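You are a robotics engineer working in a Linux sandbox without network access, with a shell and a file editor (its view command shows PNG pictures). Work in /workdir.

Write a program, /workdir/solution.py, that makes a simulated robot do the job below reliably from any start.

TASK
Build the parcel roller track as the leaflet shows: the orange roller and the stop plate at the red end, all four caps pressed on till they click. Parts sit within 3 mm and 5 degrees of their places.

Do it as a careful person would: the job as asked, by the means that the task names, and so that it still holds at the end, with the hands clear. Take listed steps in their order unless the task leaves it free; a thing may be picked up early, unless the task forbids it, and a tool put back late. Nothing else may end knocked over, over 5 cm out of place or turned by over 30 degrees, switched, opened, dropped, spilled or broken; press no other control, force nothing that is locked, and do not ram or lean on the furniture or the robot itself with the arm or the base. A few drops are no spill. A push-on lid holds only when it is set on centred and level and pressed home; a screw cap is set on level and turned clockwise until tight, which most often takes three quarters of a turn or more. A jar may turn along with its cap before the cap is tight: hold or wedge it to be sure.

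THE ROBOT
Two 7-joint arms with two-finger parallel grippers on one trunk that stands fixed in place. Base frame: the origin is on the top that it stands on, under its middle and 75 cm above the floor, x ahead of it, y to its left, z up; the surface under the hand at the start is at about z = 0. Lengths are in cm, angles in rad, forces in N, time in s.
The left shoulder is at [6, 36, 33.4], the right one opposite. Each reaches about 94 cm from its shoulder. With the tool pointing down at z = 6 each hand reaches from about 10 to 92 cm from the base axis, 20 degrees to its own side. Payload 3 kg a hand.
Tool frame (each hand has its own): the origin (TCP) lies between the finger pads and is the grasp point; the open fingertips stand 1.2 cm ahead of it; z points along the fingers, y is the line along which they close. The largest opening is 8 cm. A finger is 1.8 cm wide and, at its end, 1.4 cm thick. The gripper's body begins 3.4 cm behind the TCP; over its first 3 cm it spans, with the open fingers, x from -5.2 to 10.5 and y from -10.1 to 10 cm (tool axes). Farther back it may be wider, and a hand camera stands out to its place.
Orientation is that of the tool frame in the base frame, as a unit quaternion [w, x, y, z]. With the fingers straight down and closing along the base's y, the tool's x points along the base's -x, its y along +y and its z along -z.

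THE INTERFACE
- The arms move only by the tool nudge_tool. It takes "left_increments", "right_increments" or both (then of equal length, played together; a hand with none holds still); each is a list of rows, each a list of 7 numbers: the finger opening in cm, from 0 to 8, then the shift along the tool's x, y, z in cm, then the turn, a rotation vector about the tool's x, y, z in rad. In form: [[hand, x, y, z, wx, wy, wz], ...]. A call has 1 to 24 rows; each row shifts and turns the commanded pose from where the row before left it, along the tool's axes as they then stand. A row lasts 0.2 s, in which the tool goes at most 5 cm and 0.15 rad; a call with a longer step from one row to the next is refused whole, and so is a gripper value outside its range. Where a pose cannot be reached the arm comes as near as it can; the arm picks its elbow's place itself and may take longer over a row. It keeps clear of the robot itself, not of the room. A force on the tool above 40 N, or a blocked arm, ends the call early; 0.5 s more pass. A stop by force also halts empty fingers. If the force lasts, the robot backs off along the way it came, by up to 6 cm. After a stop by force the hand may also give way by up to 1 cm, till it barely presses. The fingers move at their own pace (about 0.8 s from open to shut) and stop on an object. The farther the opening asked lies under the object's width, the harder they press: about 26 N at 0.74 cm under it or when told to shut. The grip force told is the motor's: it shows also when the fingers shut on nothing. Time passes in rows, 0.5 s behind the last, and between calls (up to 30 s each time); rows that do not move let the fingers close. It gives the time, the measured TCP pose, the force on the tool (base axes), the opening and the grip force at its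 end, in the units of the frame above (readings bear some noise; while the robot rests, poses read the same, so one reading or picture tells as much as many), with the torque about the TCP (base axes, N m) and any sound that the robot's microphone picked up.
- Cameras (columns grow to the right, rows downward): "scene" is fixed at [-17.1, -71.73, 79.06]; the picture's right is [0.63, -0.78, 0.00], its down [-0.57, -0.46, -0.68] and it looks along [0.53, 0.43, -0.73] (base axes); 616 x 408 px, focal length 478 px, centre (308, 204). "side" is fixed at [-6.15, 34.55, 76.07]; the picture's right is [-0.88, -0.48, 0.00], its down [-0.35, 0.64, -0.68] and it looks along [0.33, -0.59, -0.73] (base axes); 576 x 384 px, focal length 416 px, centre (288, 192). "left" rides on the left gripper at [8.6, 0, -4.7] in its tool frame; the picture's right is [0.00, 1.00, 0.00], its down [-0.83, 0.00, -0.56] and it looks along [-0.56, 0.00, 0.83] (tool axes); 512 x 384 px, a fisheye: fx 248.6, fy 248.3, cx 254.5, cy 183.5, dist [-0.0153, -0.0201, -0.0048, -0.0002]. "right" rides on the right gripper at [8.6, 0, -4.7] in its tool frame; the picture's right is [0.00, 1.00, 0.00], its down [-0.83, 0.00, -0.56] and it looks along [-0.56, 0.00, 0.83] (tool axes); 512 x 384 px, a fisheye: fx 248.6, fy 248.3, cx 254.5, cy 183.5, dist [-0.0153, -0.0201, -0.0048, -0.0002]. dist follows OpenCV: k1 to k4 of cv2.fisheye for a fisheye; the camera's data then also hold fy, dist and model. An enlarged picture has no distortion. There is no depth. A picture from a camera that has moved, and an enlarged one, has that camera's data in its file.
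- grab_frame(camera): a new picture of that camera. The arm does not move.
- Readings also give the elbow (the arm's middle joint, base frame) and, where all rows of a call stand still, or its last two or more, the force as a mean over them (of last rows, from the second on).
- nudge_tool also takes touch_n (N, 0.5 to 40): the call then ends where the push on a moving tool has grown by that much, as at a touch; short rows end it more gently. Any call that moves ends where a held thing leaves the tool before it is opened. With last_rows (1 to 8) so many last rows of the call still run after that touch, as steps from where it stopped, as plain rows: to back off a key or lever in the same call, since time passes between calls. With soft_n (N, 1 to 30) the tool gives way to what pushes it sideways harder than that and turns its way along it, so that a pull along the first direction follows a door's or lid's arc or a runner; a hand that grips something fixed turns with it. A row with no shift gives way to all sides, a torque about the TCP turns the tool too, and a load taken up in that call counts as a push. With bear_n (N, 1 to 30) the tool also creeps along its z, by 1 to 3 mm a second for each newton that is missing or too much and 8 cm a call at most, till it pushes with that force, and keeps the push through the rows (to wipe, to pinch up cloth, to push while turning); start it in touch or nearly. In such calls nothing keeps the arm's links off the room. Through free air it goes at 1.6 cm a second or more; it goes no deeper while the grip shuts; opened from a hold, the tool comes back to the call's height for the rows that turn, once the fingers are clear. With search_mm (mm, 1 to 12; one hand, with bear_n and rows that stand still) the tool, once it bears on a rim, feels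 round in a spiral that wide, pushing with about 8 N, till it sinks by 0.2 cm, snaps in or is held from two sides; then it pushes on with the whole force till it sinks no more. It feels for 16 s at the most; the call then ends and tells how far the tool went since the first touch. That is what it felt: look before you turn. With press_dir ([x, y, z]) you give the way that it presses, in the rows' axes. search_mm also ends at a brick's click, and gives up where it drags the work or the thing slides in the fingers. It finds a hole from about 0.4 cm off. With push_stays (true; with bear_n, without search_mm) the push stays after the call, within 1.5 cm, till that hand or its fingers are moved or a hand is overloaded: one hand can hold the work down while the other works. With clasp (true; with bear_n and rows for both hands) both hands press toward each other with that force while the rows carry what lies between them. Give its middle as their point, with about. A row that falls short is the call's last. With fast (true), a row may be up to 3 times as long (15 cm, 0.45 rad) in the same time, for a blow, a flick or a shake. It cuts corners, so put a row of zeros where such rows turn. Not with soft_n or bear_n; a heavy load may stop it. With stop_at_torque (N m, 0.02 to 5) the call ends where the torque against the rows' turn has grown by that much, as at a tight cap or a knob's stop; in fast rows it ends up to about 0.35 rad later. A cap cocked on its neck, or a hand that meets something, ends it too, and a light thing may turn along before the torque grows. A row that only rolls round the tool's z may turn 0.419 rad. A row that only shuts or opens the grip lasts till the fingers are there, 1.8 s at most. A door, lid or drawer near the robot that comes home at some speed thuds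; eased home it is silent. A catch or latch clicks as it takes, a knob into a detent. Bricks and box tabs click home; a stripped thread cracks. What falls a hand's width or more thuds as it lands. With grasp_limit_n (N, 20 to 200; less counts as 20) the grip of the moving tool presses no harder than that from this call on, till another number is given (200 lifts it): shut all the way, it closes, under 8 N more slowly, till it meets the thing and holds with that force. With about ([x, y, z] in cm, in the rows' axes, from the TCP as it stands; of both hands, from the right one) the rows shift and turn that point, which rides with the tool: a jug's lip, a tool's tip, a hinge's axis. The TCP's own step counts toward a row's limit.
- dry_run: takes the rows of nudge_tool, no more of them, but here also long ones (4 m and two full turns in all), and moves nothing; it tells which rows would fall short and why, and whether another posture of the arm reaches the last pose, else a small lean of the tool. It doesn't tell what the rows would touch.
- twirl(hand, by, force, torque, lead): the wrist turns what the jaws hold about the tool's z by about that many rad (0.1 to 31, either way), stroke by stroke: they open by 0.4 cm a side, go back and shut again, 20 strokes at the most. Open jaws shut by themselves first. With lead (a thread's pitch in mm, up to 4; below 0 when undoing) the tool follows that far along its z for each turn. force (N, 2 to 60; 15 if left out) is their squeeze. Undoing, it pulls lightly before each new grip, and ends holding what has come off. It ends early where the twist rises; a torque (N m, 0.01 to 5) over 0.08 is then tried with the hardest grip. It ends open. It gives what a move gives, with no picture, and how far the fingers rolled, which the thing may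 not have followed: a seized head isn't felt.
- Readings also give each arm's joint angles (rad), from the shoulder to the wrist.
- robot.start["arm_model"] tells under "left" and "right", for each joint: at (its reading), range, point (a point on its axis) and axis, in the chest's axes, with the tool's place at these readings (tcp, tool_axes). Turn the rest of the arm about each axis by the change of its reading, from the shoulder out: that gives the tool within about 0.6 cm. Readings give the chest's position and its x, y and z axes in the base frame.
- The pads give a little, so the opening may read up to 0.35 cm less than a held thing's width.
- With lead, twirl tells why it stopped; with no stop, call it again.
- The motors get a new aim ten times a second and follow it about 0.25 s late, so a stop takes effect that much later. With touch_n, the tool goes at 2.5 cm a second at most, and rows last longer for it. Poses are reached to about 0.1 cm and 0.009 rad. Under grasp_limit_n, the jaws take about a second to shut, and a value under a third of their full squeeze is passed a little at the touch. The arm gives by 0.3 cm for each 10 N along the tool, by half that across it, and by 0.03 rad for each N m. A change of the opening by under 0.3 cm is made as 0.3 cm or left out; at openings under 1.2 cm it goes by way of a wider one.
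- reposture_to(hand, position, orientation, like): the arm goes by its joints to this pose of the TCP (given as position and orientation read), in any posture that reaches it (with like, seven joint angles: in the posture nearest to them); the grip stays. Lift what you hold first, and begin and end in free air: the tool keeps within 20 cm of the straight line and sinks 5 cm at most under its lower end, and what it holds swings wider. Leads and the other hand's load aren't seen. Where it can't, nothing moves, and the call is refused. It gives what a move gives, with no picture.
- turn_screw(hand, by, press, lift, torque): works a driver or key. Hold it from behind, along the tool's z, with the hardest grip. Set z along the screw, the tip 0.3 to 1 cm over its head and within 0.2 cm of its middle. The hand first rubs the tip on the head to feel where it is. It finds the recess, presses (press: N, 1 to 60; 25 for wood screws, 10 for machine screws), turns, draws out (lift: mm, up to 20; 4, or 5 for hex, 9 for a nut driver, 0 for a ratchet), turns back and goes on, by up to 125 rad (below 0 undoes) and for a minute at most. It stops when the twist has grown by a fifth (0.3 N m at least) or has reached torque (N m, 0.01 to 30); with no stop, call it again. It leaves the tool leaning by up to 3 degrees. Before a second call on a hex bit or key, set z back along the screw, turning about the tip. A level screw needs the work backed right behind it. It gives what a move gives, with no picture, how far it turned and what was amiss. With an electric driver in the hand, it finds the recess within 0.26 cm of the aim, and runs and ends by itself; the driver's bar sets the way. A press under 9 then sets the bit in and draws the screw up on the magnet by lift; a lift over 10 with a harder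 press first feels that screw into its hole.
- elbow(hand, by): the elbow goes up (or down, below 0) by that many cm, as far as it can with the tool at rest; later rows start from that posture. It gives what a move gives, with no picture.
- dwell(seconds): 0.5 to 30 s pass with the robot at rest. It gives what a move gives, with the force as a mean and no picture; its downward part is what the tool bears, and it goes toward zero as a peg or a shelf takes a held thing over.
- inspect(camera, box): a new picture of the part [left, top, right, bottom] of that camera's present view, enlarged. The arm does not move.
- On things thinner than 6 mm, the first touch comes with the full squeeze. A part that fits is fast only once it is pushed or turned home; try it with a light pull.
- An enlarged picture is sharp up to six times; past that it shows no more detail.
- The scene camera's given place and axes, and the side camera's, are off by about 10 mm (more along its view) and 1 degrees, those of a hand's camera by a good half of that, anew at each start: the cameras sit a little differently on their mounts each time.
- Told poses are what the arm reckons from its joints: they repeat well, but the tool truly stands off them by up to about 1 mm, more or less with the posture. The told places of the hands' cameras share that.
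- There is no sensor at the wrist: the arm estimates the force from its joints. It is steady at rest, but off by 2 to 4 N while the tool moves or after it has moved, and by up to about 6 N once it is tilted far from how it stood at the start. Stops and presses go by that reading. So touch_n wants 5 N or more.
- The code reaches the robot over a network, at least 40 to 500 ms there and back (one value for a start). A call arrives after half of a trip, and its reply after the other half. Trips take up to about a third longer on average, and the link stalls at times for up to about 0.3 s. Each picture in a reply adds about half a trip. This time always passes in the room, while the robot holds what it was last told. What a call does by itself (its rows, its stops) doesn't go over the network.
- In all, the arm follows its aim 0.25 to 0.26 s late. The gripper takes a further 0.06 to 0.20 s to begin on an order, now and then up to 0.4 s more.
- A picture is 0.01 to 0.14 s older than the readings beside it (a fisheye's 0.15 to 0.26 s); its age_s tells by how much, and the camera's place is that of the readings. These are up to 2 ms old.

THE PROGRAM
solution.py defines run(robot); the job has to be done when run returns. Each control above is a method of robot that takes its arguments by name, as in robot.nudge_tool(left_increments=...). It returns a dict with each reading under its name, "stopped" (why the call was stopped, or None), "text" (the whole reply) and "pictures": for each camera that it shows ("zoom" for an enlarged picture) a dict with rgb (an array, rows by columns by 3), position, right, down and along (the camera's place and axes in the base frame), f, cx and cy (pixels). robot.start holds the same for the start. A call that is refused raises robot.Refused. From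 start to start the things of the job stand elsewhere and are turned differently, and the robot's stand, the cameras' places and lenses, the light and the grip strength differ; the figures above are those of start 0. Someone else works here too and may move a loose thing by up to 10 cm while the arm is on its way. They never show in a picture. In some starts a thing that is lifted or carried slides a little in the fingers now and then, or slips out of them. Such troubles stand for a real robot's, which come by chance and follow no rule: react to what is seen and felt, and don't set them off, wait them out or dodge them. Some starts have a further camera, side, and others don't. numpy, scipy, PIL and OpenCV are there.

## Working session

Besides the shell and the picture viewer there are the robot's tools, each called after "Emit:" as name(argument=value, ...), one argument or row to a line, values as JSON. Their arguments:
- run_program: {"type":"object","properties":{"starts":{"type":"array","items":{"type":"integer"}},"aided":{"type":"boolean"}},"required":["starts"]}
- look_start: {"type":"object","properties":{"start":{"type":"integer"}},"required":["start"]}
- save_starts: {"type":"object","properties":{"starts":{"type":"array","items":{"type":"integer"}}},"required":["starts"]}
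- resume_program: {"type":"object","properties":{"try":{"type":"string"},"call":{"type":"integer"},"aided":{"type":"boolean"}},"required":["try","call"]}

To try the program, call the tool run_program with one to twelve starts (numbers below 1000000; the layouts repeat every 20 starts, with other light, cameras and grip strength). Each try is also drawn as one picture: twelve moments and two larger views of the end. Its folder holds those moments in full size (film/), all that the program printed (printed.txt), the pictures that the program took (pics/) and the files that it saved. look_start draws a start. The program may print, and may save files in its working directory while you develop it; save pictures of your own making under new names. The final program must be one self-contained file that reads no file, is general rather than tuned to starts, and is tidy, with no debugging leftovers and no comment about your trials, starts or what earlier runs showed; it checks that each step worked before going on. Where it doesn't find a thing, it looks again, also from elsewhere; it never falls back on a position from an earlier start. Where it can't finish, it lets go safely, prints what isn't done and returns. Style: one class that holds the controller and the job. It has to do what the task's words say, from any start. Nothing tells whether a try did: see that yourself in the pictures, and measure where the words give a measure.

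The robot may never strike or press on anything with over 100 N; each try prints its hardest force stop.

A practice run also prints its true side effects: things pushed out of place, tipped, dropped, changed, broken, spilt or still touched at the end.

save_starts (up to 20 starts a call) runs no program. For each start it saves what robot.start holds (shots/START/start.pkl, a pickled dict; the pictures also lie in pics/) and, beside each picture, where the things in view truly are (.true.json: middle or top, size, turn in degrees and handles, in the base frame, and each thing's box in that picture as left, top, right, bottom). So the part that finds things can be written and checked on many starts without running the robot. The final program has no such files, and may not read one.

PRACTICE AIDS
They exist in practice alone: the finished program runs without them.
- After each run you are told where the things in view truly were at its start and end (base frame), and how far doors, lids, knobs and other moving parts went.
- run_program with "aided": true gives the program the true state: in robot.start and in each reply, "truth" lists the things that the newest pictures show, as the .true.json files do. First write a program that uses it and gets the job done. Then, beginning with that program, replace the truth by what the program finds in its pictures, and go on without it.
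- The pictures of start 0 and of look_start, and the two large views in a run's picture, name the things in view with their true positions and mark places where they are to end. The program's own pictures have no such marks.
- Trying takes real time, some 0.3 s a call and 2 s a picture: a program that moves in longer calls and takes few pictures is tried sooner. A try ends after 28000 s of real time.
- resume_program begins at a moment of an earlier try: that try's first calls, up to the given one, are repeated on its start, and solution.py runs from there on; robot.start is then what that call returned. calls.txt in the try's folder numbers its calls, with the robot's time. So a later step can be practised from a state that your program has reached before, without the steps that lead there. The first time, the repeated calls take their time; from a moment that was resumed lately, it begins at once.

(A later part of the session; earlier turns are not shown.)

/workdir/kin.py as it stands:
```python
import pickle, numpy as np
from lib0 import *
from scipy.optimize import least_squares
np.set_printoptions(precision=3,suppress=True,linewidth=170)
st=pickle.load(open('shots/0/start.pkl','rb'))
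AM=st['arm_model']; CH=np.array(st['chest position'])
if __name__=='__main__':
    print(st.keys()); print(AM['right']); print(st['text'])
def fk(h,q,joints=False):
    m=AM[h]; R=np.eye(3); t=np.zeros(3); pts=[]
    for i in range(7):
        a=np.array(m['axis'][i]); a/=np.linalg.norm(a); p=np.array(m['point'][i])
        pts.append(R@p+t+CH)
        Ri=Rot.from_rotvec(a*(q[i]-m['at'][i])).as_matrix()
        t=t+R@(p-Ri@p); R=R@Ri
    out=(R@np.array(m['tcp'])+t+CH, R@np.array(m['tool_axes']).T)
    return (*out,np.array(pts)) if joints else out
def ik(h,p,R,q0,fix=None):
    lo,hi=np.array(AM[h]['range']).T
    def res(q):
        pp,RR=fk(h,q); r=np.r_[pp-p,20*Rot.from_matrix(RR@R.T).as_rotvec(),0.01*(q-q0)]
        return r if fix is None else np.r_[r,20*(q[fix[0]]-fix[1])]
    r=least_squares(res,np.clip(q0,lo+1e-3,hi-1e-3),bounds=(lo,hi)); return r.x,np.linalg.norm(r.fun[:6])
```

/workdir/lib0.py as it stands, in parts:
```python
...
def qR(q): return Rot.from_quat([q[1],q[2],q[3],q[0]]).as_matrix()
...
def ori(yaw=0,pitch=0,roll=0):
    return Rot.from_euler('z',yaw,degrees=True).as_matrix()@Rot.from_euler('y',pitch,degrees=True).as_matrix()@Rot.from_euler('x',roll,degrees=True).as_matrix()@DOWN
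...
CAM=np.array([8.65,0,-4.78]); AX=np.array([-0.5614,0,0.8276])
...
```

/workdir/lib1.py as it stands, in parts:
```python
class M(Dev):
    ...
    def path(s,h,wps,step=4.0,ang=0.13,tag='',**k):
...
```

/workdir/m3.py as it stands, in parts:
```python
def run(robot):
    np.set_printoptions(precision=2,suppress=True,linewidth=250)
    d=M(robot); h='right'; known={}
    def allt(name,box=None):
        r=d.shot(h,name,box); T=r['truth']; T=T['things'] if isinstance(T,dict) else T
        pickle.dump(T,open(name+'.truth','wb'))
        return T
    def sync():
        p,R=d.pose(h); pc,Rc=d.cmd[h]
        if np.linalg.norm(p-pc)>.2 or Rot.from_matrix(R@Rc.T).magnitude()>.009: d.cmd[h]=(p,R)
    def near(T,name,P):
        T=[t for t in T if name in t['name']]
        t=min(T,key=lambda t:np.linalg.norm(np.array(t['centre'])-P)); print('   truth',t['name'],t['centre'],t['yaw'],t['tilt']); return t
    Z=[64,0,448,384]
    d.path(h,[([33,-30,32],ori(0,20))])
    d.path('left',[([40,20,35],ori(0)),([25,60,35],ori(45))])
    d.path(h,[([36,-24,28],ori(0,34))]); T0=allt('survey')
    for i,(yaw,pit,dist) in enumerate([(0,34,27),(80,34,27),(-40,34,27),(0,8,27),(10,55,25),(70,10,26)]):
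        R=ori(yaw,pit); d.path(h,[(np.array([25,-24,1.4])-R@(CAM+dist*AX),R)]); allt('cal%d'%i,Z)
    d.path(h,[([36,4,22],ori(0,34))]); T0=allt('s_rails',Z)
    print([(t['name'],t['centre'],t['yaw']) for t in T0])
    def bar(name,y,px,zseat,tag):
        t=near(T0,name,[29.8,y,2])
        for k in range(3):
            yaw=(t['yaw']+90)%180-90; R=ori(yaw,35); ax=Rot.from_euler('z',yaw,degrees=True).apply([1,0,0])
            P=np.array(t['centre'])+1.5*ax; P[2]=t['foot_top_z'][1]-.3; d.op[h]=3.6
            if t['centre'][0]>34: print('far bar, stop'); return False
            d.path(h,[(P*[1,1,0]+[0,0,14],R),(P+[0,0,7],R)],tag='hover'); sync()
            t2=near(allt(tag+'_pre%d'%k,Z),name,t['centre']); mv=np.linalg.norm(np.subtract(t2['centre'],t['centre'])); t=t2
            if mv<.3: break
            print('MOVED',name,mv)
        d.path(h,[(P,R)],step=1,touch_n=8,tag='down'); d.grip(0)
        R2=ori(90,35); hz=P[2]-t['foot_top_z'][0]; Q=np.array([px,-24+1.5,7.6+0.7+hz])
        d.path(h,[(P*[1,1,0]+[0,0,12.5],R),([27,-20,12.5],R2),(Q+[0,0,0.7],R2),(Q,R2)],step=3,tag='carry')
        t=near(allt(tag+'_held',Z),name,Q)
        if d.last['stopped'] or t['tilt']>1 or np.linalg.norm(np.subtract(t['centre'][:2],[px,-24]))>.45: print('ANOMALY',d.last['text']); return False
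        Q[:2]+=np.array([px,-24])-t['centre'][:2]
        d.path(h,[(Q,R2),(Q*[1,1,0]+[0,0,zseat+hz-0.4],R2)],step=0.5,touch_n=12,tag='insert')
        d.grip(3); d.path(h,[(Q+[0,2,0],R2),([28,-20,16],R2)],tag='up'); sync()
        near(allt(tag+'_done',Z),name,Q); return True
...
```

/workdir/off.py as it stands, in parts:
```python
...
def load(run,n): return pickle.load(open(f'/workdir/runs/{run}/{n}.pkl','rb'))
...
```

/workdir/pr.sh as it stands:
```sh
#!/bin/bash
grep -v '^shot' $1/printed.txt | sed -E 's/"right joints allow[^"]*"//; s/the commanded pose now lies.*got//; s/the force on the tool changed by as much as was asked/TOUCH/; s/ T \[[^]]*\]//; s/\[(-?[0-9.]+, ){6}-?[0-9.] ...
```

View /workdir/v/a.png

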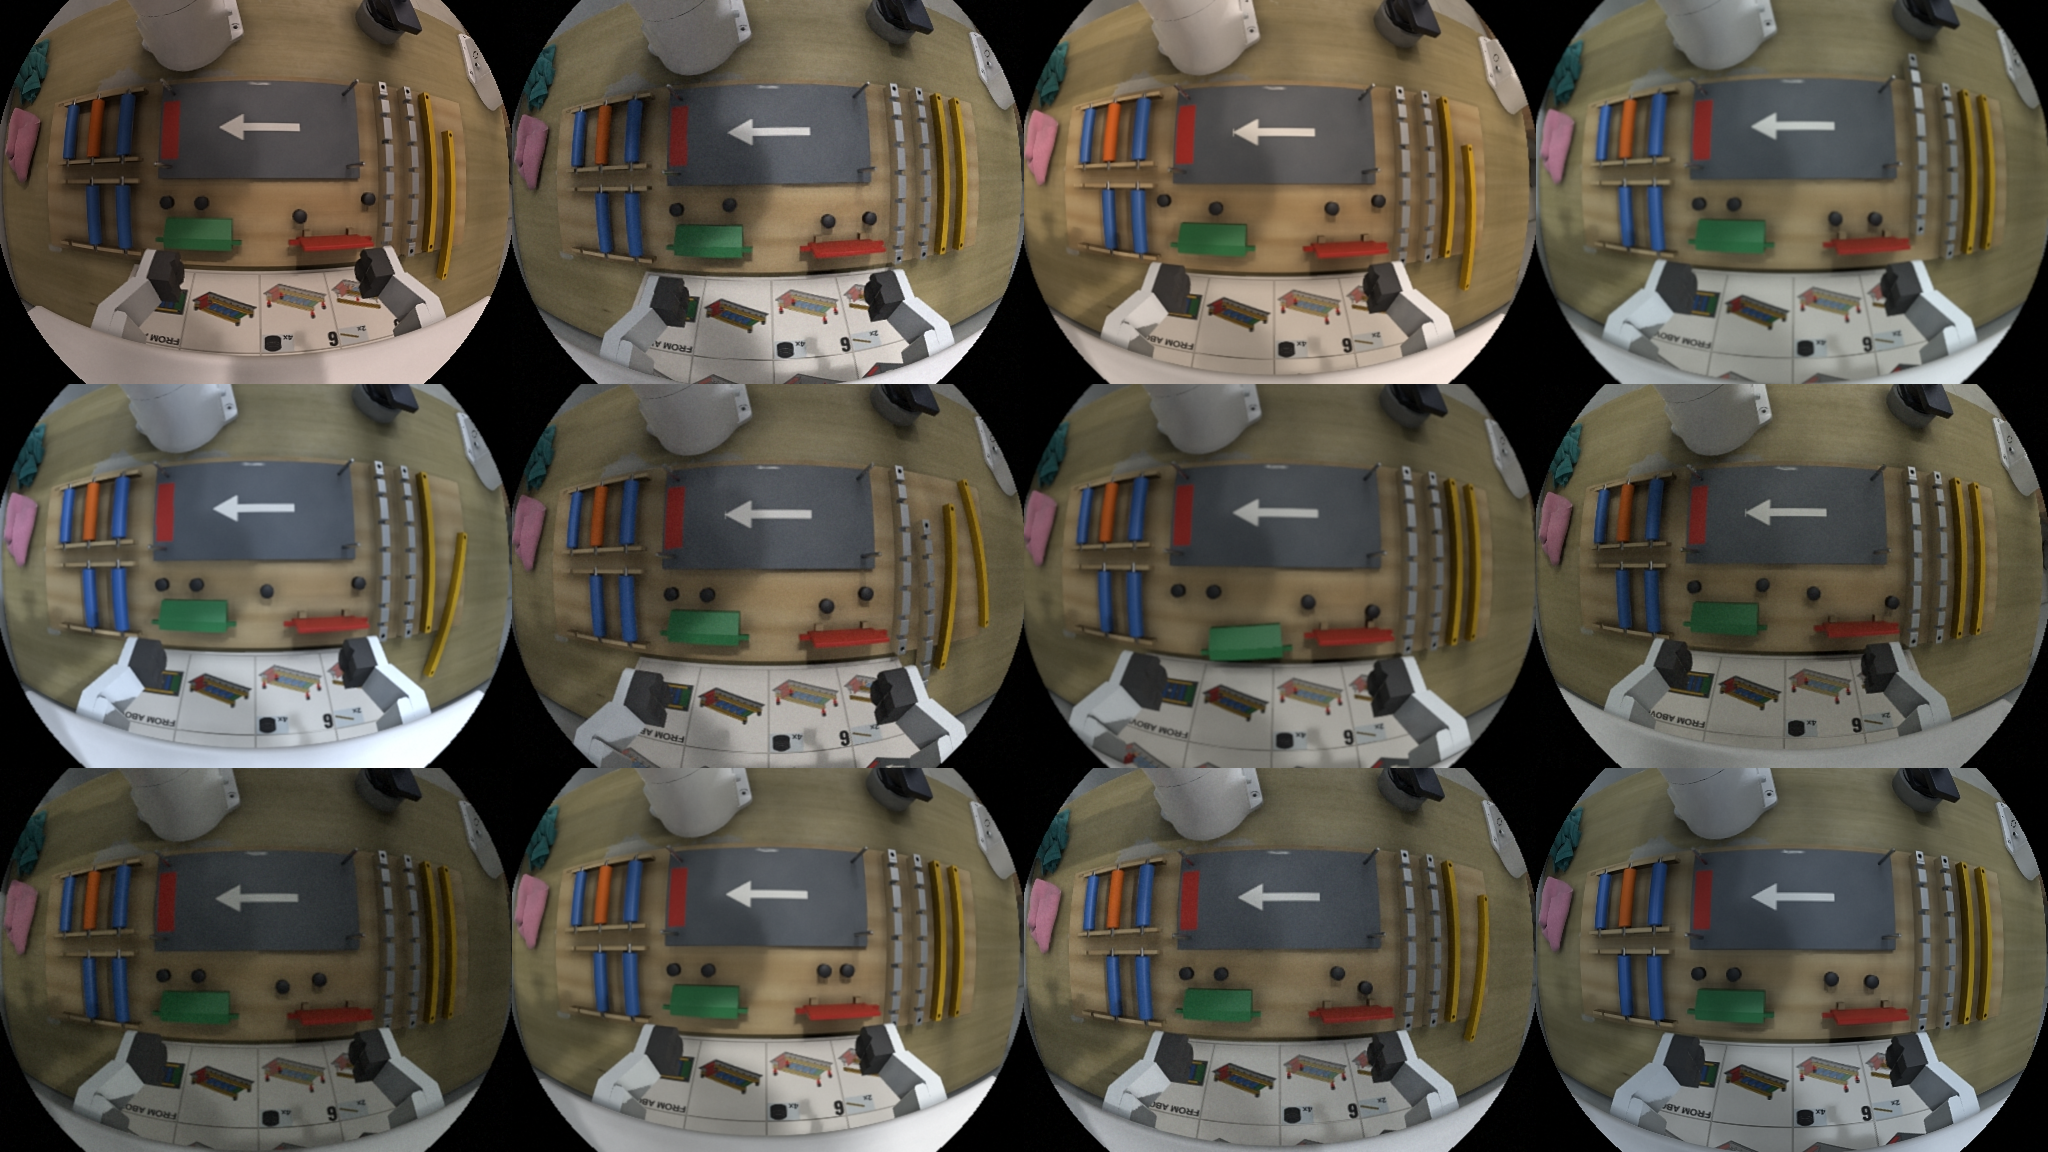

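```bash
cd /workdir && cat > t.py <<'EOF'
from kin import *
S=np.array([6,-36,33.4])
def margin(p,R):
    z=R[:,2]; F=p-21*z-S; a=F@z; rho=np.sqrt(F@F-a*a); return np.hypot(rho-8.8,a)-21.3
for yaw,pit,roll,cam in [(0,34,0,(27,-24,27)),(0,45,18,(27,-27,24)),(45,20,-15,(28,-15,26)),(95,34,0,(25,-22,27)),(100,58,0,(24,-14,24)),(70,30,22,(32,-20,25))]:
    R=ori(yaw,pit,roll); p=np.array(cam)-R@CAM; ax=R@AX
    print(p,margin(p,R),p-21*R[:,2],np.array(cam)+ax*(1.4-cam[2])/ax[2])
import glob
for s in range(20):
    st=pickle.load(open(f'shots/{s}/start.pkl','rb')); pic=st['pictures']['right']; R=qR(st['right_orientation'])
    print(s,R.T@(pic['position']-np.array(st['right_position'])),R.T@pic['along'],R.T@pic['right'],pic['f'],pic['cx'],pic['cy'],np.array(st['right_position']),np.array(st['left_position']))
EOF
python3 t.py | cut -c1-190
```

```text
[ 31.498 -24.     18.2  ] 11.110864792109904 [ 43.241 -24.     35.61 ] [ 27.067 -24.      1.4  ]
[ 29.902 -25.523  14.669] 10.244839948408973 [ 44.024 -32.012  28.791] [ 23.217 -20.939   1.4  ]
[ 33.506 -11.244  18.703] 15.23793823408246 [34.568 -2.495 37.764] [ 36.637 -14.264   1.4  ]
[ 24.608 -17.519  18.2  ] 6.482114419791738 [23.584 -5.821 35.61 ] [ 24.994 -21.933   1.4  ]
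[ 23.908 -13.478  14.131] 15.681947540894537 [20.815  4.061 25.26 ] [ 25.735 -23.839   1.4  ]
[ 32.122 -14.431  16.837] 18.289172062358094 [42.844 -7.973 33.699] [ 25.602 -14.947   1.4  ]
0 [ 8.59  -0.12  -4.753] [-0.562  0.001  0.827] [ 0.001  1.    -0.   ] 248.6 254.5 183.5 [ 36.91 -37.76  31.4 ] [48.51  0.53 27.35]
1 [ 8.65  0.1  -4.74] [-0.563  0.001  0.826] [-0.001  1.    -0.001] 248.6 254.5 183.5 [ 32.61 -42.    31.65] [48.51 -1.76 31.62]
2 [ 8.68 -0.01 -4.76] [-0.562 -0.001  0.827] [0.001 1.    0.002] 248.6 254.5 183.5 [ 49.98 -44.9   25.44] [52.82 -2.57 31.49]
3 [ 8.521 -0.035 -4.724] [-0.562 -0.     0.827] [-0.001  1.    -0.001] 248.6 254.5 183.5 [ 44.94 -49.91  26.61] [48.53  0.8  29.17]
4 [ 8.64   0.077 -4.76 ] [-0.563 -0.002  0.826] [-0.002  1.     0.001] 248.6 254.5 183.5 [ 41.43 -49.02  34.26] [48.51  1.36 33.36]
5 [ 8.63   0.107 -4.76 ] [-0.563 -0.002  0.827] [-0.001  1.     0.002] 248.6 254.5 183.5 [ 40.13 -52.65  24.85] [48.47 -1.12 25.96]
6 [ 8.451  0.043 -4.717] [-0.562  0.001  0.827] [ 0.     1.    -0.001] 248.6 254.5 183.5 [ 35.58 -41.33  27.02] [48.49 -1.31 28.79]
7 [ 8.49  -0.117 -4.74 ] [-0.563  0.002  0.827] [ 0.     1.    -0.002] 248.6 254.5 183.5 [ 36.4  -48.73  33.14] [55.57 -6.74 29.1 ]
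8 [ 8.71  0.03 -4.74] [-0.561 -0.002  0.828] [-0.001  1.     0.001] 248.6 254.5 183.5 [ 43.65 -47.14  29.56] [48.48  1.97 26.85]
9 [ 8.51 -0.02 -4.74] [-0.563  0.001  0.826] [ 0.002  1.    -0.   ] 248.6 254.5 183.5 [ 30.8  -42.47  35.25] [56.17 -2.24 31.61]
10 [ 8.65  0.02 -4.71] [-0.563  0.001  0.827] [ 0.001  1.    -0.001] 248.6 254.5 183.5 [ 41.22 -52.99  27.37] [54.87  3.29 31.8 ]
11 [ 8.65  0.02 -4.75] [-0.562 -0.001  0.827] [-0.     1.     0.002] 248.6 254.5 183.5 [ 46.82 -41.19  29.9 ] [59.93  4.27 26.25]
12 [ 8.55 -0.07 -4.74] [-0.562 -0.002  0.827] [-0.002  1.     0.001] 248.6 254.5 183.5 [ 41.16 -54.08  34.76] [58.17 -7.09 30.23]
13 [ 8.63  -0.127 -4.767] [-0.562  0.001  0.827] [ 0.002  1.    -0.   ] 248.6 254.5 183.5 [ 49.51 -45.52  27.03] [51.71  2.04 29.91]
14 [ 8.65 -0.09 -4.72] [-0.563 -0.     0.826] [-0.001  1.    -0.   ] 248.6 254.5 183.5 [ 50.54 -44.28  25.06] [48.48  1.71 34.5 ]
15 [ 8.591 -0.127 -4.729] [-0.56   0.002  0.828] [-0.001  1.    -0.003] 248.6 254.5 183.5 [ 43.48 -51.2   32.97] [48.56 -0.07 33.94]
16 [ 8.57  0.09 -4.71] [-0.563  0.001  0.827] [-0.     1.    -0.001] 248.6 254.5 183.5 [ 42.67 -49.04  27.79] [51.83 -3.16 27.55]
17 [ 8.58   0.127 -4.76 ] [-0.562 -0.002  0.827] [-0.002  1.     0.001] 248.6 254.5 183.5 [ 34.76 -44.33  33.88] [55.68 -5.77 27.17]
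18 [ 8.54   0.087 -4.72 ] [-0.562 -0.001  0.827] [-0.001  1.     0.001] 248.6 254.5 183.5 [ 39.66 -46.68  32.09] [54.67 -4.85 34.86]
19 [ 8.49 -0.04 -4.72] [-0.562  0.001  0.827] [ 0.001  1.    -0.001] 248.6 254.5 183.5 [ 47.11 -47.9   30.48] [48.48 -2.12 30.31]
```

```bash
cd /workdir && python3 - <<'EOF'
s=open('m3.py').read()
s=s.replace("""    for i,(yaw,pit,dist) in enumerate([(0,34,27),(80,34,27),(-40,34,27),(0,8,27),(10,55,25),(70,10,26)]):
        R=ori(yaw,pit); d.path(h,[(np.array([25,-24,1.4])-R@(CAM+dist*AX),R)]); allt('cal%d'%i,Z)
""","""    for i,(yaw,pit,roll,cam) in enumerate([(0,34,0,(27,-24,27)),(0,45,18,(27,-27,24)),(30,20,-20,(24,-15,28)),(95,34,0,(26,-22,27)),(100,58,0,(24,-14,24)),(70,30,22,(32,-24,26))]):
        R=ori(yaw,pit,roll); d.path(h,[(np.array(cam)-R@CAM,R)]); d.last=robot.dwell(seconds=.5); allt('cal%d'%i,[96,24,416,344])
""")
s=s.replace("Z=[64,0,448,384]","Z=[96,0,416,320]")
s=s.replace("    np.set_printoptions(precision=2,suppress=True,linewidth=250)\n","    np.set_printoptions(precision=2,suppress=True,linewidth=250)\n    import sys; sys.stdout=open('log.txt','w',buffering=1)\n")
s=s.replace("if t['centre'][0]>34: print('far bar, stop'); return False","pass")
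open('m3.py','w').write(s)
EOF
sed -i 's#\$1/printed.txt#$1/log.txt#' pr.sh; cat lib0.py lib1.py m3.py > solution.py
```

```text
(no output)
```

Emit:
run_program(
  starts=[1],
  aided=true,
)

```text
start 1: the program ran to its end; ended at 171 s after 92 calls; force stops 0; side effects: none; picture: runs/011_start1/film.png
truly, at the start (base frame, cm): slotted rail middle [29.8, -4.0, 2.0], turned 0.0 degrees; yellow guide bar middle [29.8, 6.4, 1.7], turned 0.0 degrees; slotted rail middle [29.8, 1.2, 2.0], turned 0.0 degrees; yellow guide bar middle [36.4, 11.9, 1.7], turned 1.0 degrees; blue roller middle [22.4, -45.6, 2.1], turned -90.0 degrees; blue roller middle [22.4, -58.6, 2.1], turned -90.0 degrees; blue roller middle [37.2, -45.6, 2.1], turned -90.0 degrees; blue roller middle [37.2, -52.1, 2.1], turned -90.0 degrees; orange brake roller middle [22.4, -52.1, 2.1], turned -90.0 degrees; red stop plate middle [40.3, -13.5, 3.9], turned 0.0 degrees; green ramp middle [39.2, -33.0, 2.2], turned 0.0 degrees; push cap middle [34.4, -7.0, 1.5], turned -178.0 degrees; push cap middle [36.8, -18.1, 1.5], turned 14.0 degrees; push cap middle [34.8, -32.5, 1.5], turned -90.0 degrees; push cap middle [34.8, -38.0, 1.5], turned -90.0 degrees; track leaflet middle [55.2, -24.0, 13.3], turned -90.0 degrees
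truly, at the end (base frame, cm): slotted rail middle [17.7, -24.0, 2.8], turned 90.0 degrees; yellow guide bar middle [29.8, 6.4, 1.7], turned 0.0 degrees; slotted rail middle [29.5, -24.0, 2.8], turned 90.0 degrees; yellow guide bar middle [36.4, 11.9, 1.7], turned 1.0 degrees; blue roller middle [23.6, -28.4, 3.3], turned -90.0 degrees; blue roller middle [23.6, -15.4, 3.3], turned -90.0 degrees; blue roller middle [23.6, -24.0, 3.3], turned -90.0 degrees; blue roller middle [23.5, -19.7, 3.3], turned -90.0 degrees; orange brake roller middle [23.5, -32.7, 3.3], turned -90.0 degrees; red stop plate middle [40.3, -13.5, 3.9], turned 0.0 degrees; green ramp middle [39.2, -33.0, 2.2], turned 0.0 degrees; push cap middle [34.4, -7.0, 1.5], turned -178.0 degrees; push cap middle [36.8, -18.1, 1.5], turned 14.0 degrees; push cap middle [34.8, -32.5, 1.5], turned -90.0 degrees; push cap middle [34.8, -38.0, 1.5], turned -90.0 degrees; track leaflet middle [55.2, -24.0, 13.3], turned -90.0 degrees
truly, parts that move: right drawer of the table slides from 0 (shut) to 310 (open) mm: 0 at the start, 0 to 0 on the way, 0 at the end
```

Emit:
run_program(
  starts=[2,3,4,5,7,8,9,10,11,12],
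  aided=true,
)

```text
start 2: the program ran to its end; ended at 152 s after 80 calls; force stops 0; side effects: none; picture: runs/012_start2/film.png
truly, at the start (base frame, cm): slotted rail middle [29.8, -4.0, 2.0], turned 0.0 degrees; yellow guide bar middle [29.8, 6.4, 1.7], turned 0.0 degrees; slotted rail middle [29.8, 1.2, 2.0], turned 0.0 degrees; yellow guide bar middle [29.8, 11.6, 1.7], turned 0.0 degrees; blue roller middle [22.4, -45.6, 2.1], turned -90.0 degrees; blue roller middle [22.4, -58.6, 2.1], turned -90.0 degrees; blue roller middle [37.2, -45.6, 2.1], turned -90.0 degrees; blue roller middle [37.2, -52.1, 2.1], turned -90.0 degrees; orange brake roller middle [22.4, -52.1, 2.1], turned -90.0 degrees; red stop plate middle [40.3, -13.5, 3.9], turned 0.0 degrees; green ramp middle [39.2, -33.0, 2.2], turned 0.0 degrees; push cap middle [36.7, -8.8, 1.5], turned 163.0 degrees; push cap middle [36.8, -15.5, 1.5], turned 1.0 degrees; push cap middle [34.1, -29.8, 1.5], turned 69.0 degrees; push cap middle [34.8, -38.0, 1.5], turned -90.0 degrees; track leaflet middle [55.2, -24.0, 13.3], turned -90.0 degrees
truly, at the end (base frame, cm): slotted rail middle [17.7, -24.1, 2.8], turned 90.0 degrees; yellow guide bar middle [29.8, 6.4, 1.7], turned 0.0 degrees; slotted rail middle [29.5, -24.1, 2.8], turned 90.0 degrees; yellow guide bar middle [29.8, 11.6, 1.7], turned 0.0 degrees; blue roller middle [23.7, -28.4, 3.3], turned -90.0 degrees; blue roller middle [22.4, -58.6, 2.1], turned -90.0 degrees; blue roller middle [23.6, -24.0, 3.3], turned -90.0 degrees; blue roller middle [23.6, -19.8, 3.3], turned -90.0 degrees; orange brake roller middle [23.5, -32.7, 3.3], turned -90.0 degrees; red stop plate middle [40.3, -13.5, 3.9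], turned 0.0 degrees; green ramp middle [39.2, -33.0, 2.2], turned 0.0 degrees; push cap middle [36.7, -8.8, 1.5], turned 163.0 degrees; push cap middle [36.8, -15.5, 1.5], turned 1.0 degrees; push cap middle [34.1, -29.8, 1.5], turned 69.0 degrees; push cap middle [34.8, -38.0, 1.5], turned -90.0 degrees; track leaflet middle [55.2, -24.0, 13.3], turned -90.0 degrees

start 3: the program ran to its end; ended at 85 s after 53 calls; force stops 0; side effects: none; picture: runs/012_start3/film.png
truly, at the start (base frame, cm): slotted rail middle [29.8, -4.0, 2.0], turned 0.0 degrees; yellow guide bar middle [29.8, 6.4, 1.7], turned 0.0 degrees; slotted rail middle [29.8, 1.2, 2.0], turned 0.0 degrees; yellow guide bar middle [38.1, 13.0, 1.7], turned 5.0 degrees; blue roller middle [22.4, -45.6, 2.1], turned -90.0 degrees; blue roller middle [22.4, -58.6, 2.1], turned -90.0 degrees; blue roller middle [37.2, -45.6, 2.1], turned -90.0 degrees; blue roller middle [37.2, -52.1, 2.1], turned -90.0 degrees; orange brake roller middle [22.4, -52.1, 2.1], turned -90.0 degrees; red stop plate middle [40.3, -13.5, 3.9], turned 0.0 degrees; green ramp middle [39.2, -33.0, 2.2], turned 0.0 degrees; push cap middle [33.8, -8.0, 1.5], turned 114.0 degrees; push cap middle [34.8, -15.5, 1.5], turned -90.0 degrees; push cap middle [34.8, -32.5, 1.5], turned -90.0 degrees; push cap middle [33.8, -41.0, 1.5], turned -150.0 degrees; track leaflet middle [55.2, -24.0, 13.3], turned -90.0 degrees
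truly, at the end (base frame, cm): slotted rail middle [17.7, -24.0, 2.8], turned 90.0 degrees; yellow guide bar middle [29.8, 6.4, 1.7], turned 0.0 degrees; slotted rail middle [29.4, -24.0, 2.8], turned 90.0 degrees; yellow guide bar middle [38.1, 13.0, 1.7], turned 5.0 degrees; blue roller middle [22.4, -45.6, 2.1], turned -90.0 degrees; blue roller middle [22.4, -58.6, 2.1], turned -90.0 degrees; blue roller middle [37.2, -45.6, 2.1], turned -90.0 degrees; blue roller middle [37.2, -52.1, 2.1], turned -90.0 degrees; orange brake roller middle [23.4, -32.6, 3.3], turned -90.0 degrees; red stop plate middle [40.3, -13.5, 3.9], turned 0.0 degrees; green ramp middle [39.2, -33.0, 2.2], turned 0.0 degrees; push cap middle [33.8, -8.0, 1.5], turned 114.0 degrees; push cap middle [34.8, -15.5, 1.5], turned -90.0 degrees; push cap middle [34.8, -32.5, 1.5], turned -90.0 degrees; push cap middle [33.8, -41.0, 1.5], turned -150.0 degrees; track leaflet middle [55.2, -24.0, 13.3], turned -90.0 degrees

start 4: the program ran to its end; ended at 47 s after 33 calls; force stops 0; side effects: none; picture: runs/012_start4/film.png
truly, at the start (base frame, cm): slotted rail middle [25.3, -4.9, 2.0], turned 179.0 degrees; yellow guide bar middle [29.8, 6.4, 1.7], turned 0.0 degrees; slotted rail middle [29.8, 1.2, 2.0], turned 0.0 degrees; yellow guide bar middle [29.8, 11.6, 1.7], turned 0.0 degrees; blue roller middle [22.4, -45.6, 2.1], turned -90.0 degrees; blue roller middle [22.4, -58.6, 2.1], turned -90.0 degrees; blue roller middle [37.2, -45.6, 2.1], turned -90.0 degrees; blue roller middle [37.2, -52.1, 2.1], turned -90.0 degrees; orange brake roller middle [22.4, -52.1, 2.1], turned -90.0 degrees; red stop plate middle [40.3, -13.5, 3.9], turned 0.0 degrees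; green ramp middle [39.2, -33.0, 2.2], turned 0.0 degrees; push cap middle [37.1, -12.0, 1.5], turned 76.0 degrees; push cap middle [36.9, -18.0, 1.5], turned 5.0 degrees; push cap middle [34.8, -32.5, 1.5], turned -90.0 degrees; push cap middle [34.8, -38.0, 1.5], turned -90.0 degrees; track leaflet middle [55.2, -24.0, 13.3], turned -90.0 degrees
truly, at the end (base frame, cm): slotted rail middle [25.3, -4.9, 2.0], turned 179.0 degrees; yellow guide bar middle [29.8, 6.4, 1.7], turned 0.0 degrees; slotted rail middle [29.8, 1.2, 2.0], turned 0.0 degrees; yellow guide bar middle [29.8, 11.6, 1.7], turned 0.0 degrees; blue roller middle [22.4, -45.6, 2.1], turned -90.0 degrees; blue roller middle [22.4, -58.6, 2.1], turned -90.0 degrees; blue roller middle [37.2, -45.6, 2.1], turned -90.0 degrees; blue roller middle [37.2, -52.1, 2.1], turned -90.0 degrees; orange brake roller middle [22.4, -52.1, 2.1], turned -90.0 degrees; red stop plate middle [40.3, -13.5, 3.9], turned 0.0 degrees; green ramp middle [39.2, -33.0, 2.2], turned 0.0 degrees; push cap middle [37.1, -12.0, 1.5], turned 76.0 degrees; push cap middle [36.9, -18.0, 1.5], turned 5.0 degrees; push cap middle [34.8, -32.5, 1.5], turned -90.0 degrees; push cap middle [34.8, -38.0, 1.5], turned -90.0 degrees; track leaflet middle [55.2, -24.0, 13.3], turned -90.0 degrees

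start 5: the program ran to its end; ended at 169 s after 92 calls; force stops 0; side effects: none; picture: runs/012_start5/film.png
truly, at the start (base frame, cm): slotted rail middle [29.8, -4.0, 2.0], turned 0.0 degrees; yellow guide bar middle [29.8, 6.4, 1.7], turned 0.0 degrees; slotted rail middle [29.8, 1.2, 2.0], turned 0.0 degrees; yellow guide bar middle [39.8, 13.2, 1.7], turned 165.0 degrees; blue roller middle [22.4, -45.6, 2.1], turned -90.0 degrees; blue roller middle [22.4, -58.6, 2.1], turned -90.0 degrees; blue roller middle [37.2, -45.6, 2.1], turned -90.0 degrees; blue roller middle [37.2, -52.1, 2.1], turned -90.0 degrees; orange brake roller middle [22.4, -52.1, 2.1], turned -90.0 degrees; red stop plate middle [40.3, -13.5, 3.9], turned 0.0 degrees; green ramp middle [39.2, -33.0, 2.2], turned 0.0 degrees; push cap middle [34.9, -8.0, 1.5], turned -111.0 degrees; push cap middle [35.8, -22.2, 1.5], turned -65.0 degrees; push cap middle [34.8, -32.5, 1.5], turned -90.0 degrees; push cap middle [34.8, -38.0, 1.5], turned -90.0 degrees; track leaflet middle [55.2, -24.0, 13.3], turned -90.0 degrees
truly, at the end (base frame, cm): slotted rail middle [17.8, -24.0, 2.8], turned 90.0 degrees; yellow guide bar middle [29.8, 6.4, 1.7], turned 0.0 degrees; slotted rail middle [29.5, -24.1, 2.8], turned 90.0 degrees; yellow guide bar middle [39.8, 13.2, 1.7], turned 165.0 degrees; blue roller middle [23.5, -28.4, 3.3], turned -90.0 degrees; blue roller middle [23.6, -15.5, 3.3], turned -90.0 degrees; blue roller middle [23.6, -24.1, 3.3], turned -90.0 degrees; blue roller middle [23.6, -19.8, 3.3], turned -90.0 degrees; orange brake roller middle [23.6, -32.7, 3.3], turned -91.0 degrees; red stop plate middle [40.3, -13.5, 3.9], turned 0.0 degrees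; green ramp middle [39.2, -33.0, 2.2], turned 0.0 degrees; push cap middle [34.9, -8.0, 1.5], turned -111.0 degrees; push cap middle [35.8, -22.2, 1.5], turned -65.0 degrees; push cap middle [34.8, -32.5, 1.5], turned -90.0 degrees; push cap middle [34.8, -38.0, 1.5], turned -90.0 degrees; track leaflet middle [55.2, -24.0, 13.3], turned -90.0 degrees

start 7: the program ran to its end; ended at 167 s after 92 calls; force stops 1, the hardest at 40 N; side effects: none; picture: runs/012_start7/film.png
truly, at the start (base frame, cm): slotted rail middle [29.8, -4.0, 2.0], turned 0.0 degrees; yellow guide bar middle [29.8, 6.4, 1.7], turned 0.0 degrees; slotted rail middle [29.8, 1.2, 2.0], turned 0.0 degrees; yellow guide bar middle [29.8, 11.6, 1.7], turned 0.0 degrees; blue roller middle [22.4, -45.6, 2.1], turned -90.0 degrees; blue roller middle [22.4, -58.6, 2.1], turned -90.0 degrees; blue roller middle [37.2, -45.6, 2.1], turned -90.0 degrees; blue roller middle [37.2, -52.1, 2.1], turned -90.0 degrees; orange brake roller middle [22.4, -52.1, 2.1], turned -90.0 degrees; red stop plate middle [40.3, -13.5, 3.9], turned 0.0 degrees; green ramp middle [41.6, -27.9, 2.2], turned 6.0 degrees; push cap middle [37.5, -9.7, 1.5], turned 93.0 degrees; push cap middle [36.0, -19.3, 1.5], turned -54.0 degrees; push cap middle [34.8, -32.5, 1.5], turned -90.0 degrees; push cap middle [34.8, -38.0, 1.5], turned -90.0 degrees; track leaflet middle [55.2, -24.0, 13.3], turned -90.0 degrees
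truly, at the end (base frame, cm): slotted rail middle [17.7, -24.0, 2.8], turned 90.0 degrees; yellow guide bar middle [29.8, 6.4, 1.7], turned 0.0 degrees; slotted rail middle [29.5, -24.1, 2.8], turned 90.0 degrees; yellow guide bar middle [29.8, 11.6, 1.7], turned 0.0 degrees; blue roller middle [23.6, -28.4, 3.3], turned -90.0 degrees; blue roller middle [23.6, -15.5, 3.3], turned -90.0 degrees; blue roller middle [23.6, -24.1, 3.3], turned -90.0 degrees; blue roller middle [23.6, -19.8, 3.3], turned -90.0 degrees; orange brake roller middle [23.6, -32.7, 3.3], turned -90.0 degrees; red stop plate middle [40.3, -13.5, 3.9], turned 0.0 degrees; green ramp middle [41.6, -27.9, 2.2], turned 6.0 degrees; push cap middle [37.5, -9.7, 1.5], turned 93.0 degrees; push cap middle [36.0, -19.3, 1.5], turned -54.0 degrees; push cap middle [34.8, -32.5, 1.5], turned -90.0 degrees; push cap middle [34.8, -38.0, 1.5], turned -90.0 degrees; track leaflet middle [55.2, -24.0, 13.3], turned -90.0 degrees

start 8: the program ran to its end; ended at 157 s after 92 calls; force stops 0; side effects: none; picture: runs/012_start8/film.png
truly, at the start (base frame, cm): slotted rail middle [29.8, -4.0, 2.0], turned 0.0 degrees; yellow guide bar middle [29.8, 6.4, 1.7], turned 0.0 degrees; slotted rail middle [29.8, 1.2, 2.0], turned 0.0 degrees; yellow guide bar middle [29.8, 11.6, 1.7], turned 0.0 degrees; blue roller middle [22.4, -45.6, 2.1], turned -90.0 degrees; blue roller middle [22.4, -58.6, 2.1], turned -90.0 degrees; blue roller middle [37.2, -45.6, 2.1], turned -90.0 degrees; blue roller middle [37.2, -52.1, 2.1], turned -90.0 degrees; orange brake roller middle [22.4, -52.1, 2.1], turned -90.0 degrees; red stop plate middle [40.3, -13.5, 3.9], turned 0.0 degrees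; green ramp middle [39.2, -33.0, 2.2], turned 0.0 degrees; push cap middle [37.1, -7.5, 1.5], turned 19.0 degrees; push cap middle [35.5, -19.9, 1.5], turned -60.0 degrees; push cap middle [34.3, -27.3, 1.5], turned 156.0 degrees; push cap middle [34.8, -38.0, 1.5], turned -90.0 degrees; track leaflet middle [55.2, -24.0, 13.3], turned -90.0 degrees
truly, at the end (base frame, cm): slotted rail middle [17.8, -24.0, 2.8], turned 90.0 degrees; yellow guide bar middle [29.8, 6.4, 1.7], turned 0.0 degrees; slotted rail middle [29.5, -24.0, 2.8], turned 90.0 degrees; yellow guide bar middle [29.8, 11.6, 1.7], turned 0.0 degrees; blue roller middle [23.6, -28.3, 3.3], turned -90.0 degrees; blue roller middle [23.6, -15.4, 3.3], turned -90.0 degrees; blue roller middle [23.6, -24.0, 3.3], turned -90.0 degrees; blue roller middle [23.6, -19.7, 3.3], turned -90.0 degrees; orange brake roller middle [23.5, -32.5, 3.3], turned -90.0 degrees; red stop plate middle [40.3, -13.5, 3.9], turned 0.0 degrees; green ramp middle [39.2, -33.0, 2.2], turned 0.0 degrees; push cap middle [37.1, -7.5, 1.5], turned 18.0 degrees; push cap middle [35.5, -19.9, 1.5], turned -60.0 degrees; push cap middle [34.3, -27.3, 1.5], turned 155.0 degrees; push cap middle [34.8, -38.0, 1.5], turned -90.0 degrees; track leaflet middle [55.2, -24.0, 13.3], turned -90.0 degrees

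start 9: the program ran to its end; ended at 163 s after 92 calls; force stops 1, the hardest at 40 N; side effects: none; picture: runs/012_start9/film.png
truly, at the start (base frame, cm): slotted rail middle [29.8, -4.0, 2.0], turned 0.0 degrees; yellow guide bar middle [29.8, 6.4, 1.7], turned 0.0 degrees; slotted rail middle [29.8, 1.2, 2.0], turned 0.0 degrees; yellow guide bar middle [29.8, 11.6, 1.7], turned 0.0 degrees; blue roller middle [22.4, -45.6, 2.1], turned -90.0 degrees; blue roller middle [22.4, -58.6, 2.1], turned -90.0 degrees; blue roller middle [37.2, -45.6, 2.1], turned -90.0 degrees; blue roller middle [37.2, -52.1, 2.1], turned -90.0 degrees; orange brake roller middle [22.4, -52.1, 2.1], turned -90.0 degrees; red stop plate middle [40.3, -13.5, 3.9], turned 0.0 degrees; green ramp middle [39.2, -33.0, 2.2], turned 0.0 degrees; push cap middle [35.5, -15.0, 1.5], turned -41.0 degrees; push cap middle [36.4, -20.4, 1.5], turned 85.0 degrees; push cap middle [34.8, -32.5, 1.5], turned -90.0 degrees; push cap middle [34.8, -38.0, 1.5], turned -90.0 degrees; track leaflet middle [55.2, -24.0, 13.3], turned -90.0 degrees
truly, at the end (base frame, cm): slotted rail middle [17.7, -24.0, 2.8], turned 90.0 degrees; yellow guide bar middle [29.8, 6.4, 1.7], turned 0.0 degrees; slotted rail middle [29.5, -24.0, 2.8], turned 90.0 degrees; yellow guide bar middle [29.8, 11.6, 1.7], turned 0.0 degrees; blue roller middle [23.6, -28.4, 3.3], turned -90.0 degrees; blue roller middle [23.6, -15.4, 3.3], turned -90.0 degrees; blue roller middle [23.6, -24.1, 3.3], turned -90.0 degrees; blue roller middle [23.7, -19.7, 3.3], turned -90.0 degrees; orange brake roller middle [23.6, -32.7, 3.3], turned -90.0 degrees; red stop plate middle [40.3, -13.5, 3.9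], turned 0.0 degrees; green ramp middle [39.2, -33.0, 2.2], turned 0.0 degrees; push cap middle [35.5, -15.0, 1.5], turned -41.0 degrees; push cap middle [36.4, -20.4, 1.5], turned 85.0 degrees; push cap middle [34.8, -32.5, 1.5], turned -90.0 degrees; push cap middle [34.8, -38.0, 1.5], turned -90.0 degrees; track leaflet middle [55.2, -24.0, 13.3], turned -90.0 degrees

start 10: the program ran to its end; ended at 170 s after 92 calls; force stops 0; side effects: none; picture: runs/012_start10/film.png
truly, at the start (base frame, cm): slotted rail middle [29.8, -4.0, 2.0], turned 0.0 degrees; yellow guide bar middle [29.8, 6.4, 1.7], turned 0.0 degrees; slotted rail middle [29.8, 1.2, 2.0], turned 0.0 degrees; yellow guide bar middle [29.8, 11.6, 1.7], turned 0.0 degrees; blue roller middle [22.4, -45.6, 2.1], turned -90.0 degrees; blue roller middle [22.4, -58.6, 2.1], turned -90.0 degrees; blue roller middle [37.2, -45.6, 2.1], turned -90.0 degrees; blue roller middle [37.2, -52.1, 2.1], turned -90.0 degrees; orange brake roller middle [22.4, -52.1, 2.1], turned -90.0 degrees; red stop plate middle [40.3, -13.5, 3.9], turned 0.0 degrees; green ramp middle [39.2, -33.0, 2.2], turned 0.0 degrees; push cap middle [34.8, -11.9, 1.5], turned 176.0 degrees; push cap middle [34.8, -15.5, 1.5], turned -90.0 degrees; push cap middle [34.8, -32.5, 1.5], turned -90.0 degrees; push cap middle [34.8, -38.0, 1.5], turned -90.0 degrees; track leaflet middle [55.2, -24.0, 13.3], turned -90.0 degrees
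truly, at the end (base frame, cm): slotted rail middle [17.8, -24.0, 2.8], turned 90.0 degrees; yellow guide bar middle [29.8, 6.4, 1.7], turned 0.0 degrees; slotted rail middle [29.5, -24.0, 2.8], turned 90.0 degrees; yellow guide bar middle [29.8, 11.6, 1.7], turned 0.0 degrees; blue roller middle [23.6, -28.3, 3.3], turned -90.0 degrees; blue roller middle [23.5, -15.4, 3.3], turned -90.0 degrees; blue roller middle [23.6, -24.0, 3.3], turned -90.0 degrees; blue roller middle [23.6, -19.7, 3.3], turned -90.0 degrees; orange brake roller middle [23.6, -32.6, 3.3], turned -90.0 degrees; red stop plate middle [40.3, -13.5, 3.9], turned 0.0 degrees; green ramp middle [39.2, -33.0, 2.2], turned 0.0 degrees; push cap middle [34.8, -11.9, 1.5], turned 176.0 degrees; push cap middle [34.8, -15.5, 1.5], turned -90.0 degrees; push cap middle [34.8, -32.5, 1.5], turned -90.0 degrees; push cap middle [34.8, -38.0, 1.5], turned -90.0 degrees; track leaflet middle [55.2, -24.0, 13.3], turned -90.0 degrees
truly, parts that move: right drawer of the table slides from 0 (shut) to 310 (open) mm: 0 at the start, 0 to 0 on the way, 0 at the end

start 11: the program ran to its end; ended at 172 s after 92 calls; force stops 0; side effects: none; picture: runs/012_start11/film.png
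truly, at the start (base frame, cm): slotted rail middle [29.8, -4.0, 2.0], turned 0.0 degrees; yellow guide bar middle [29.8, 6.4, 1.7], turned 0.0 degrees; slotted rail middle [29.8, 1.2, 2.0], turned 0.0 degrees; yellow guide bar middle [35.0, 14.6, 1.7], turned -6.0 degrees; blue roller middle [22.4, -45.6, 2.1], turned -90.0 degrees; blue roller middle [22.4, -58.6, 2.1], turned -90.0 degrees; blue roller middle [37.2, -45.6, 2.1], turned -90.0 degrees; blue roller middle [37.2, -52.1, 2.1], turned -90.0 degrees; orange brake roller middle [22.4, -52.1, 2.1], turned -90.0 degrees; red stop plate middle [40.3, -13.5, 3.9], turned 0.0 degrees; green ramp middle [39.2, -33.0, 2.2], turned 0.0 degrees; push cap middle [37.1, -11.1, 1.5], turned -38.0 degrees; push cap middle [34.8, -15.5, 1.5], turned -90.0 degrees; push cap middle [34.8, -32.5, 1.5], turned -90.0 degrees; push cap middle [34.8, -38.0, 1.5], turned -90.0 degrees; track leaflet middle [55.2, -24.0, 13.3], turned -90.0 degrees
truly, at the end (base frame, cm): slotted rail middle [17.8, -24.1, 2.8], turned 90.0 degrees; yellow guide bar middle [29.8, 6.4, 1.7], turned 0.0 degrees; slotted rail middle [29.5, -24.1, 2.8], turned 90.0 degrees; yellow guide bar middle [35.0, 14.6, 1.7], turned -6.0 degrees; blue roller middle [23.6, -28.4, 3.3], turned -90.0 degrees; blue roller middle [23.6, -15.5, 3.3], turned -90.0 degrees; blue roller middle [23.6, -24.1, 3.3], turned -90.0 degrees; blue roller middle [23.6, -19.8, 3.3], turned -90.0 degrees; orange brake roller middle [23.5, -32.7, 3.3], turned -90.0 degrees; red stop plate middle [40.3, -13.5, 3.9], turned 0.0 degrees; green ramp middle [39.2, -33.0, 2.2], turned 0.0 degrees; push cap middle [37.1, -11.1, 1.5], turned -38.0 degrees; push cap middle [34.8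, -15.5, 1.5], turned -90.0 degrees; push cap middle [34.8, -32.5, 1.5], turned -90.0 degrees; push cap middle [34.8, -38.0, 1.5], turned -90.0 degrees; track leaflet middle [55.2, -24.0, 13.3], turned -90.0 degrees
truly, parts that move: right drawer of the table slides from 0 (shut) to 310 (open) mm: 0 at the start, 0 to 0 on the way, 0 at the end

start 12: the program ran to its end; ended at 169 s after 92 calls; force stops 2, the hardest at 50 N; side effects: none; picture: runs/012_start12/film.png
truly, at the start (base frame, cm): slotted rail middle [29.8, -4.0, 2.0], turned 0.0 degrees; yellow guide bar middle [29.8, 6.4, 1.7], turned 0.0 degrees; slotted rail middle [29.8, 1.2, 2.0], turned 0.0 degrees; yellow guide bar middle [29.8, 11.6, 1.7], turned 0.0 degrees; blue roller middle [22.4, -45.6, 2.1], turned -90.0 degrees; blue roller middle [22.4, -58.6, 2.1], turned -90.0 degrees; blue roller middle [37.2, -45.6, 2.1], turned -90.0 degrees; blue roller middle [37.2, -52.1, 2.1], turned -90.0 degrees; orange brake roller middle [22.4, -52.1, 2.1], turned -90.0 degrees; red stop plate middle [40.3, -13.5, 3.9], turned 0.0 degrees; green ramp middle [39.2, -33.0, 2.2], turned 0.0 degrees; push cap middle [35.9, -12.4, 1.5], turned -156.0 degrees; push cap middle [35.4, -18.5, 1.5], turned -4.0 degrees; push cap middle [34.8, -32.5, 1.5], turned -90.0 degrees; push cap middle [34.8, -38.0, 1.5], turned -90.0 degrees; track leaflet middle [55.2, -24.0, 13.3], turned -90.0 degrees
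truly, at the end (base frame, cm): slotted rail middle [17.7, -24.0, 2.8], turned 90.0 degrees; yellow guide bar middle [29.8, 6.4, 1.7], turned 0.0 degrees; slotted rail middle [29.4, -24.0, 2.8], turned 90.0 degrees; yellow guide bar middle [29.8, 11.6, 1.7], turned 0.0 degrees; blue roller middle [23.6, -28.3, 3.3], turned -90.0 degrees; blue roller middle [23.6, -15.3, 3.3], turned -90.0 degrees; blue roller middle [23.6, -24.0, 3.3], turned -90.0 degrees; blue roller middle [23.6, -19.6, 3.3], turned -90.0 degrees; orange brake roller middle [23.5, -32.6, 3.3], turned -90.0 degrees; red stop plate middle [40.3, -13.5, 3.9], turned 0.0 degrees; green ramp middle [39.2, -33.0, 2.2], turned 0.0 degrees; push cap middle [35.9, -12.4, 1.5], turned -156.0 degrees; push cap middle [35.4, -18.5, 1.5], turned -4.0 degrees; push cap middle [34.8, -32.5, 1.5], turned -90.0 degrees; push cap middle [34.8, -38.0, 1.5], turned -90.0 degrees; track leaflet middle [55.2, -24.0, 13.3], turned -90.0 degrees
```

```bash
cd /workdir; for d in runs/012_*; do echo == $d; ./pr.sh $d 250 | grep -B4 -A0 -E 'ANOMALY|MOVED' | head -12; grep -A24 ANOMALY $d/log.txt | grep -v -E '^(left_|right_|chest|shot|\[| )' | cut -c1-250; done
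```

```text
== runs/012_start10
== runs/012_start11
== runs/012_start12
== runs/012_start2
 141.2 down     [ 37.19 -52.07   2.51] err [-0.01  0.03  0.01] [-0. -6. -2.] F [0.0, -1.9, 0.3] op 4.5 0.0  []
 142.5 grip     [ 37.19 -52.06   2.53] err [-0.01  0.04  0.03] [-0. -6. -2.] F [-0.2, -1.9, 0.5] op 2.4 35.8  []
 146.9 carry    [ 23.61 -19.61   6.32] err [0.01 0.09 0.02] [-0. -6. -2.] F [0.4, -2.3, -0.4] op 2.37 36.1  []
   truth blue roller [23.6, -19.6, 5.5] -90.0 89
ANOMALY clock: 146.9
ANOMALY clock: 146.9
right joints allow a turn about the tool's z of: [2.443, -3.665]
== runs/012_start3
  75.1 down     [ 22.46 -52.12   2.51] err [ 0.06 -0.02  0.01] [-4.  4.  1.] F [-0.1, 0.9, 0.2] op 4.5 0.1  []
  76.2 grip     [ 22.44 -52.11   2.52] err [ 0.04 -0.01  0.02] [ 2. -2.  1.] F [-0.4, 2.8, 0.2] op 2.4 36.0  []
  80.9 carry    [ 23.58 -32.51   6.31] err [-0.02  0.09  0.01] [-0.  0. -2.] F [1.0, 1.3, -1.8] op 2.4 35.8  []
   truth orange brake roller [23.4, -32.3, 5.8] -90.0 90
ANOMALY clock: 80.9
ANOMALY clock: 80.9
right joints allow a turn about the tool's z of: [0.175, -3.316]
== runs/012_start4
  34.9 down     [26.8  -4.93  5.39] err [ 0.   -0.    2.29] [-2. -1. -3.] F [-0.5, 2.6, 3.2] op 3.57 0.0  [, "stopped in row 6 (right hand): TOUCH; "]
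  36.1 grip     [26.81 -4.93  5.39] err [0.01 0.   0.  ] [0. 0. 0.] F [-0.7, 2.5, 1.4] op 0.0 19.2  []
  41.8 carry    [ 17.8  -22.55  10.84] err [ 0.1  -0.05  0.04] [-6. -1.  2.] F [0.5, 3.7, 0.2] op 0.0 19.5  []
   truth slotted rail [25.3, -4.9, 2.0] 179.0 0
ANOMALY clock: 41.8
ANOMALY clock: 41.8
right joints allow a turn about the tool's z of: [2.094, 0.0]
== runs/012_start5
== runs/012_start7
== runs/012_start8
== runs/012_start9
```

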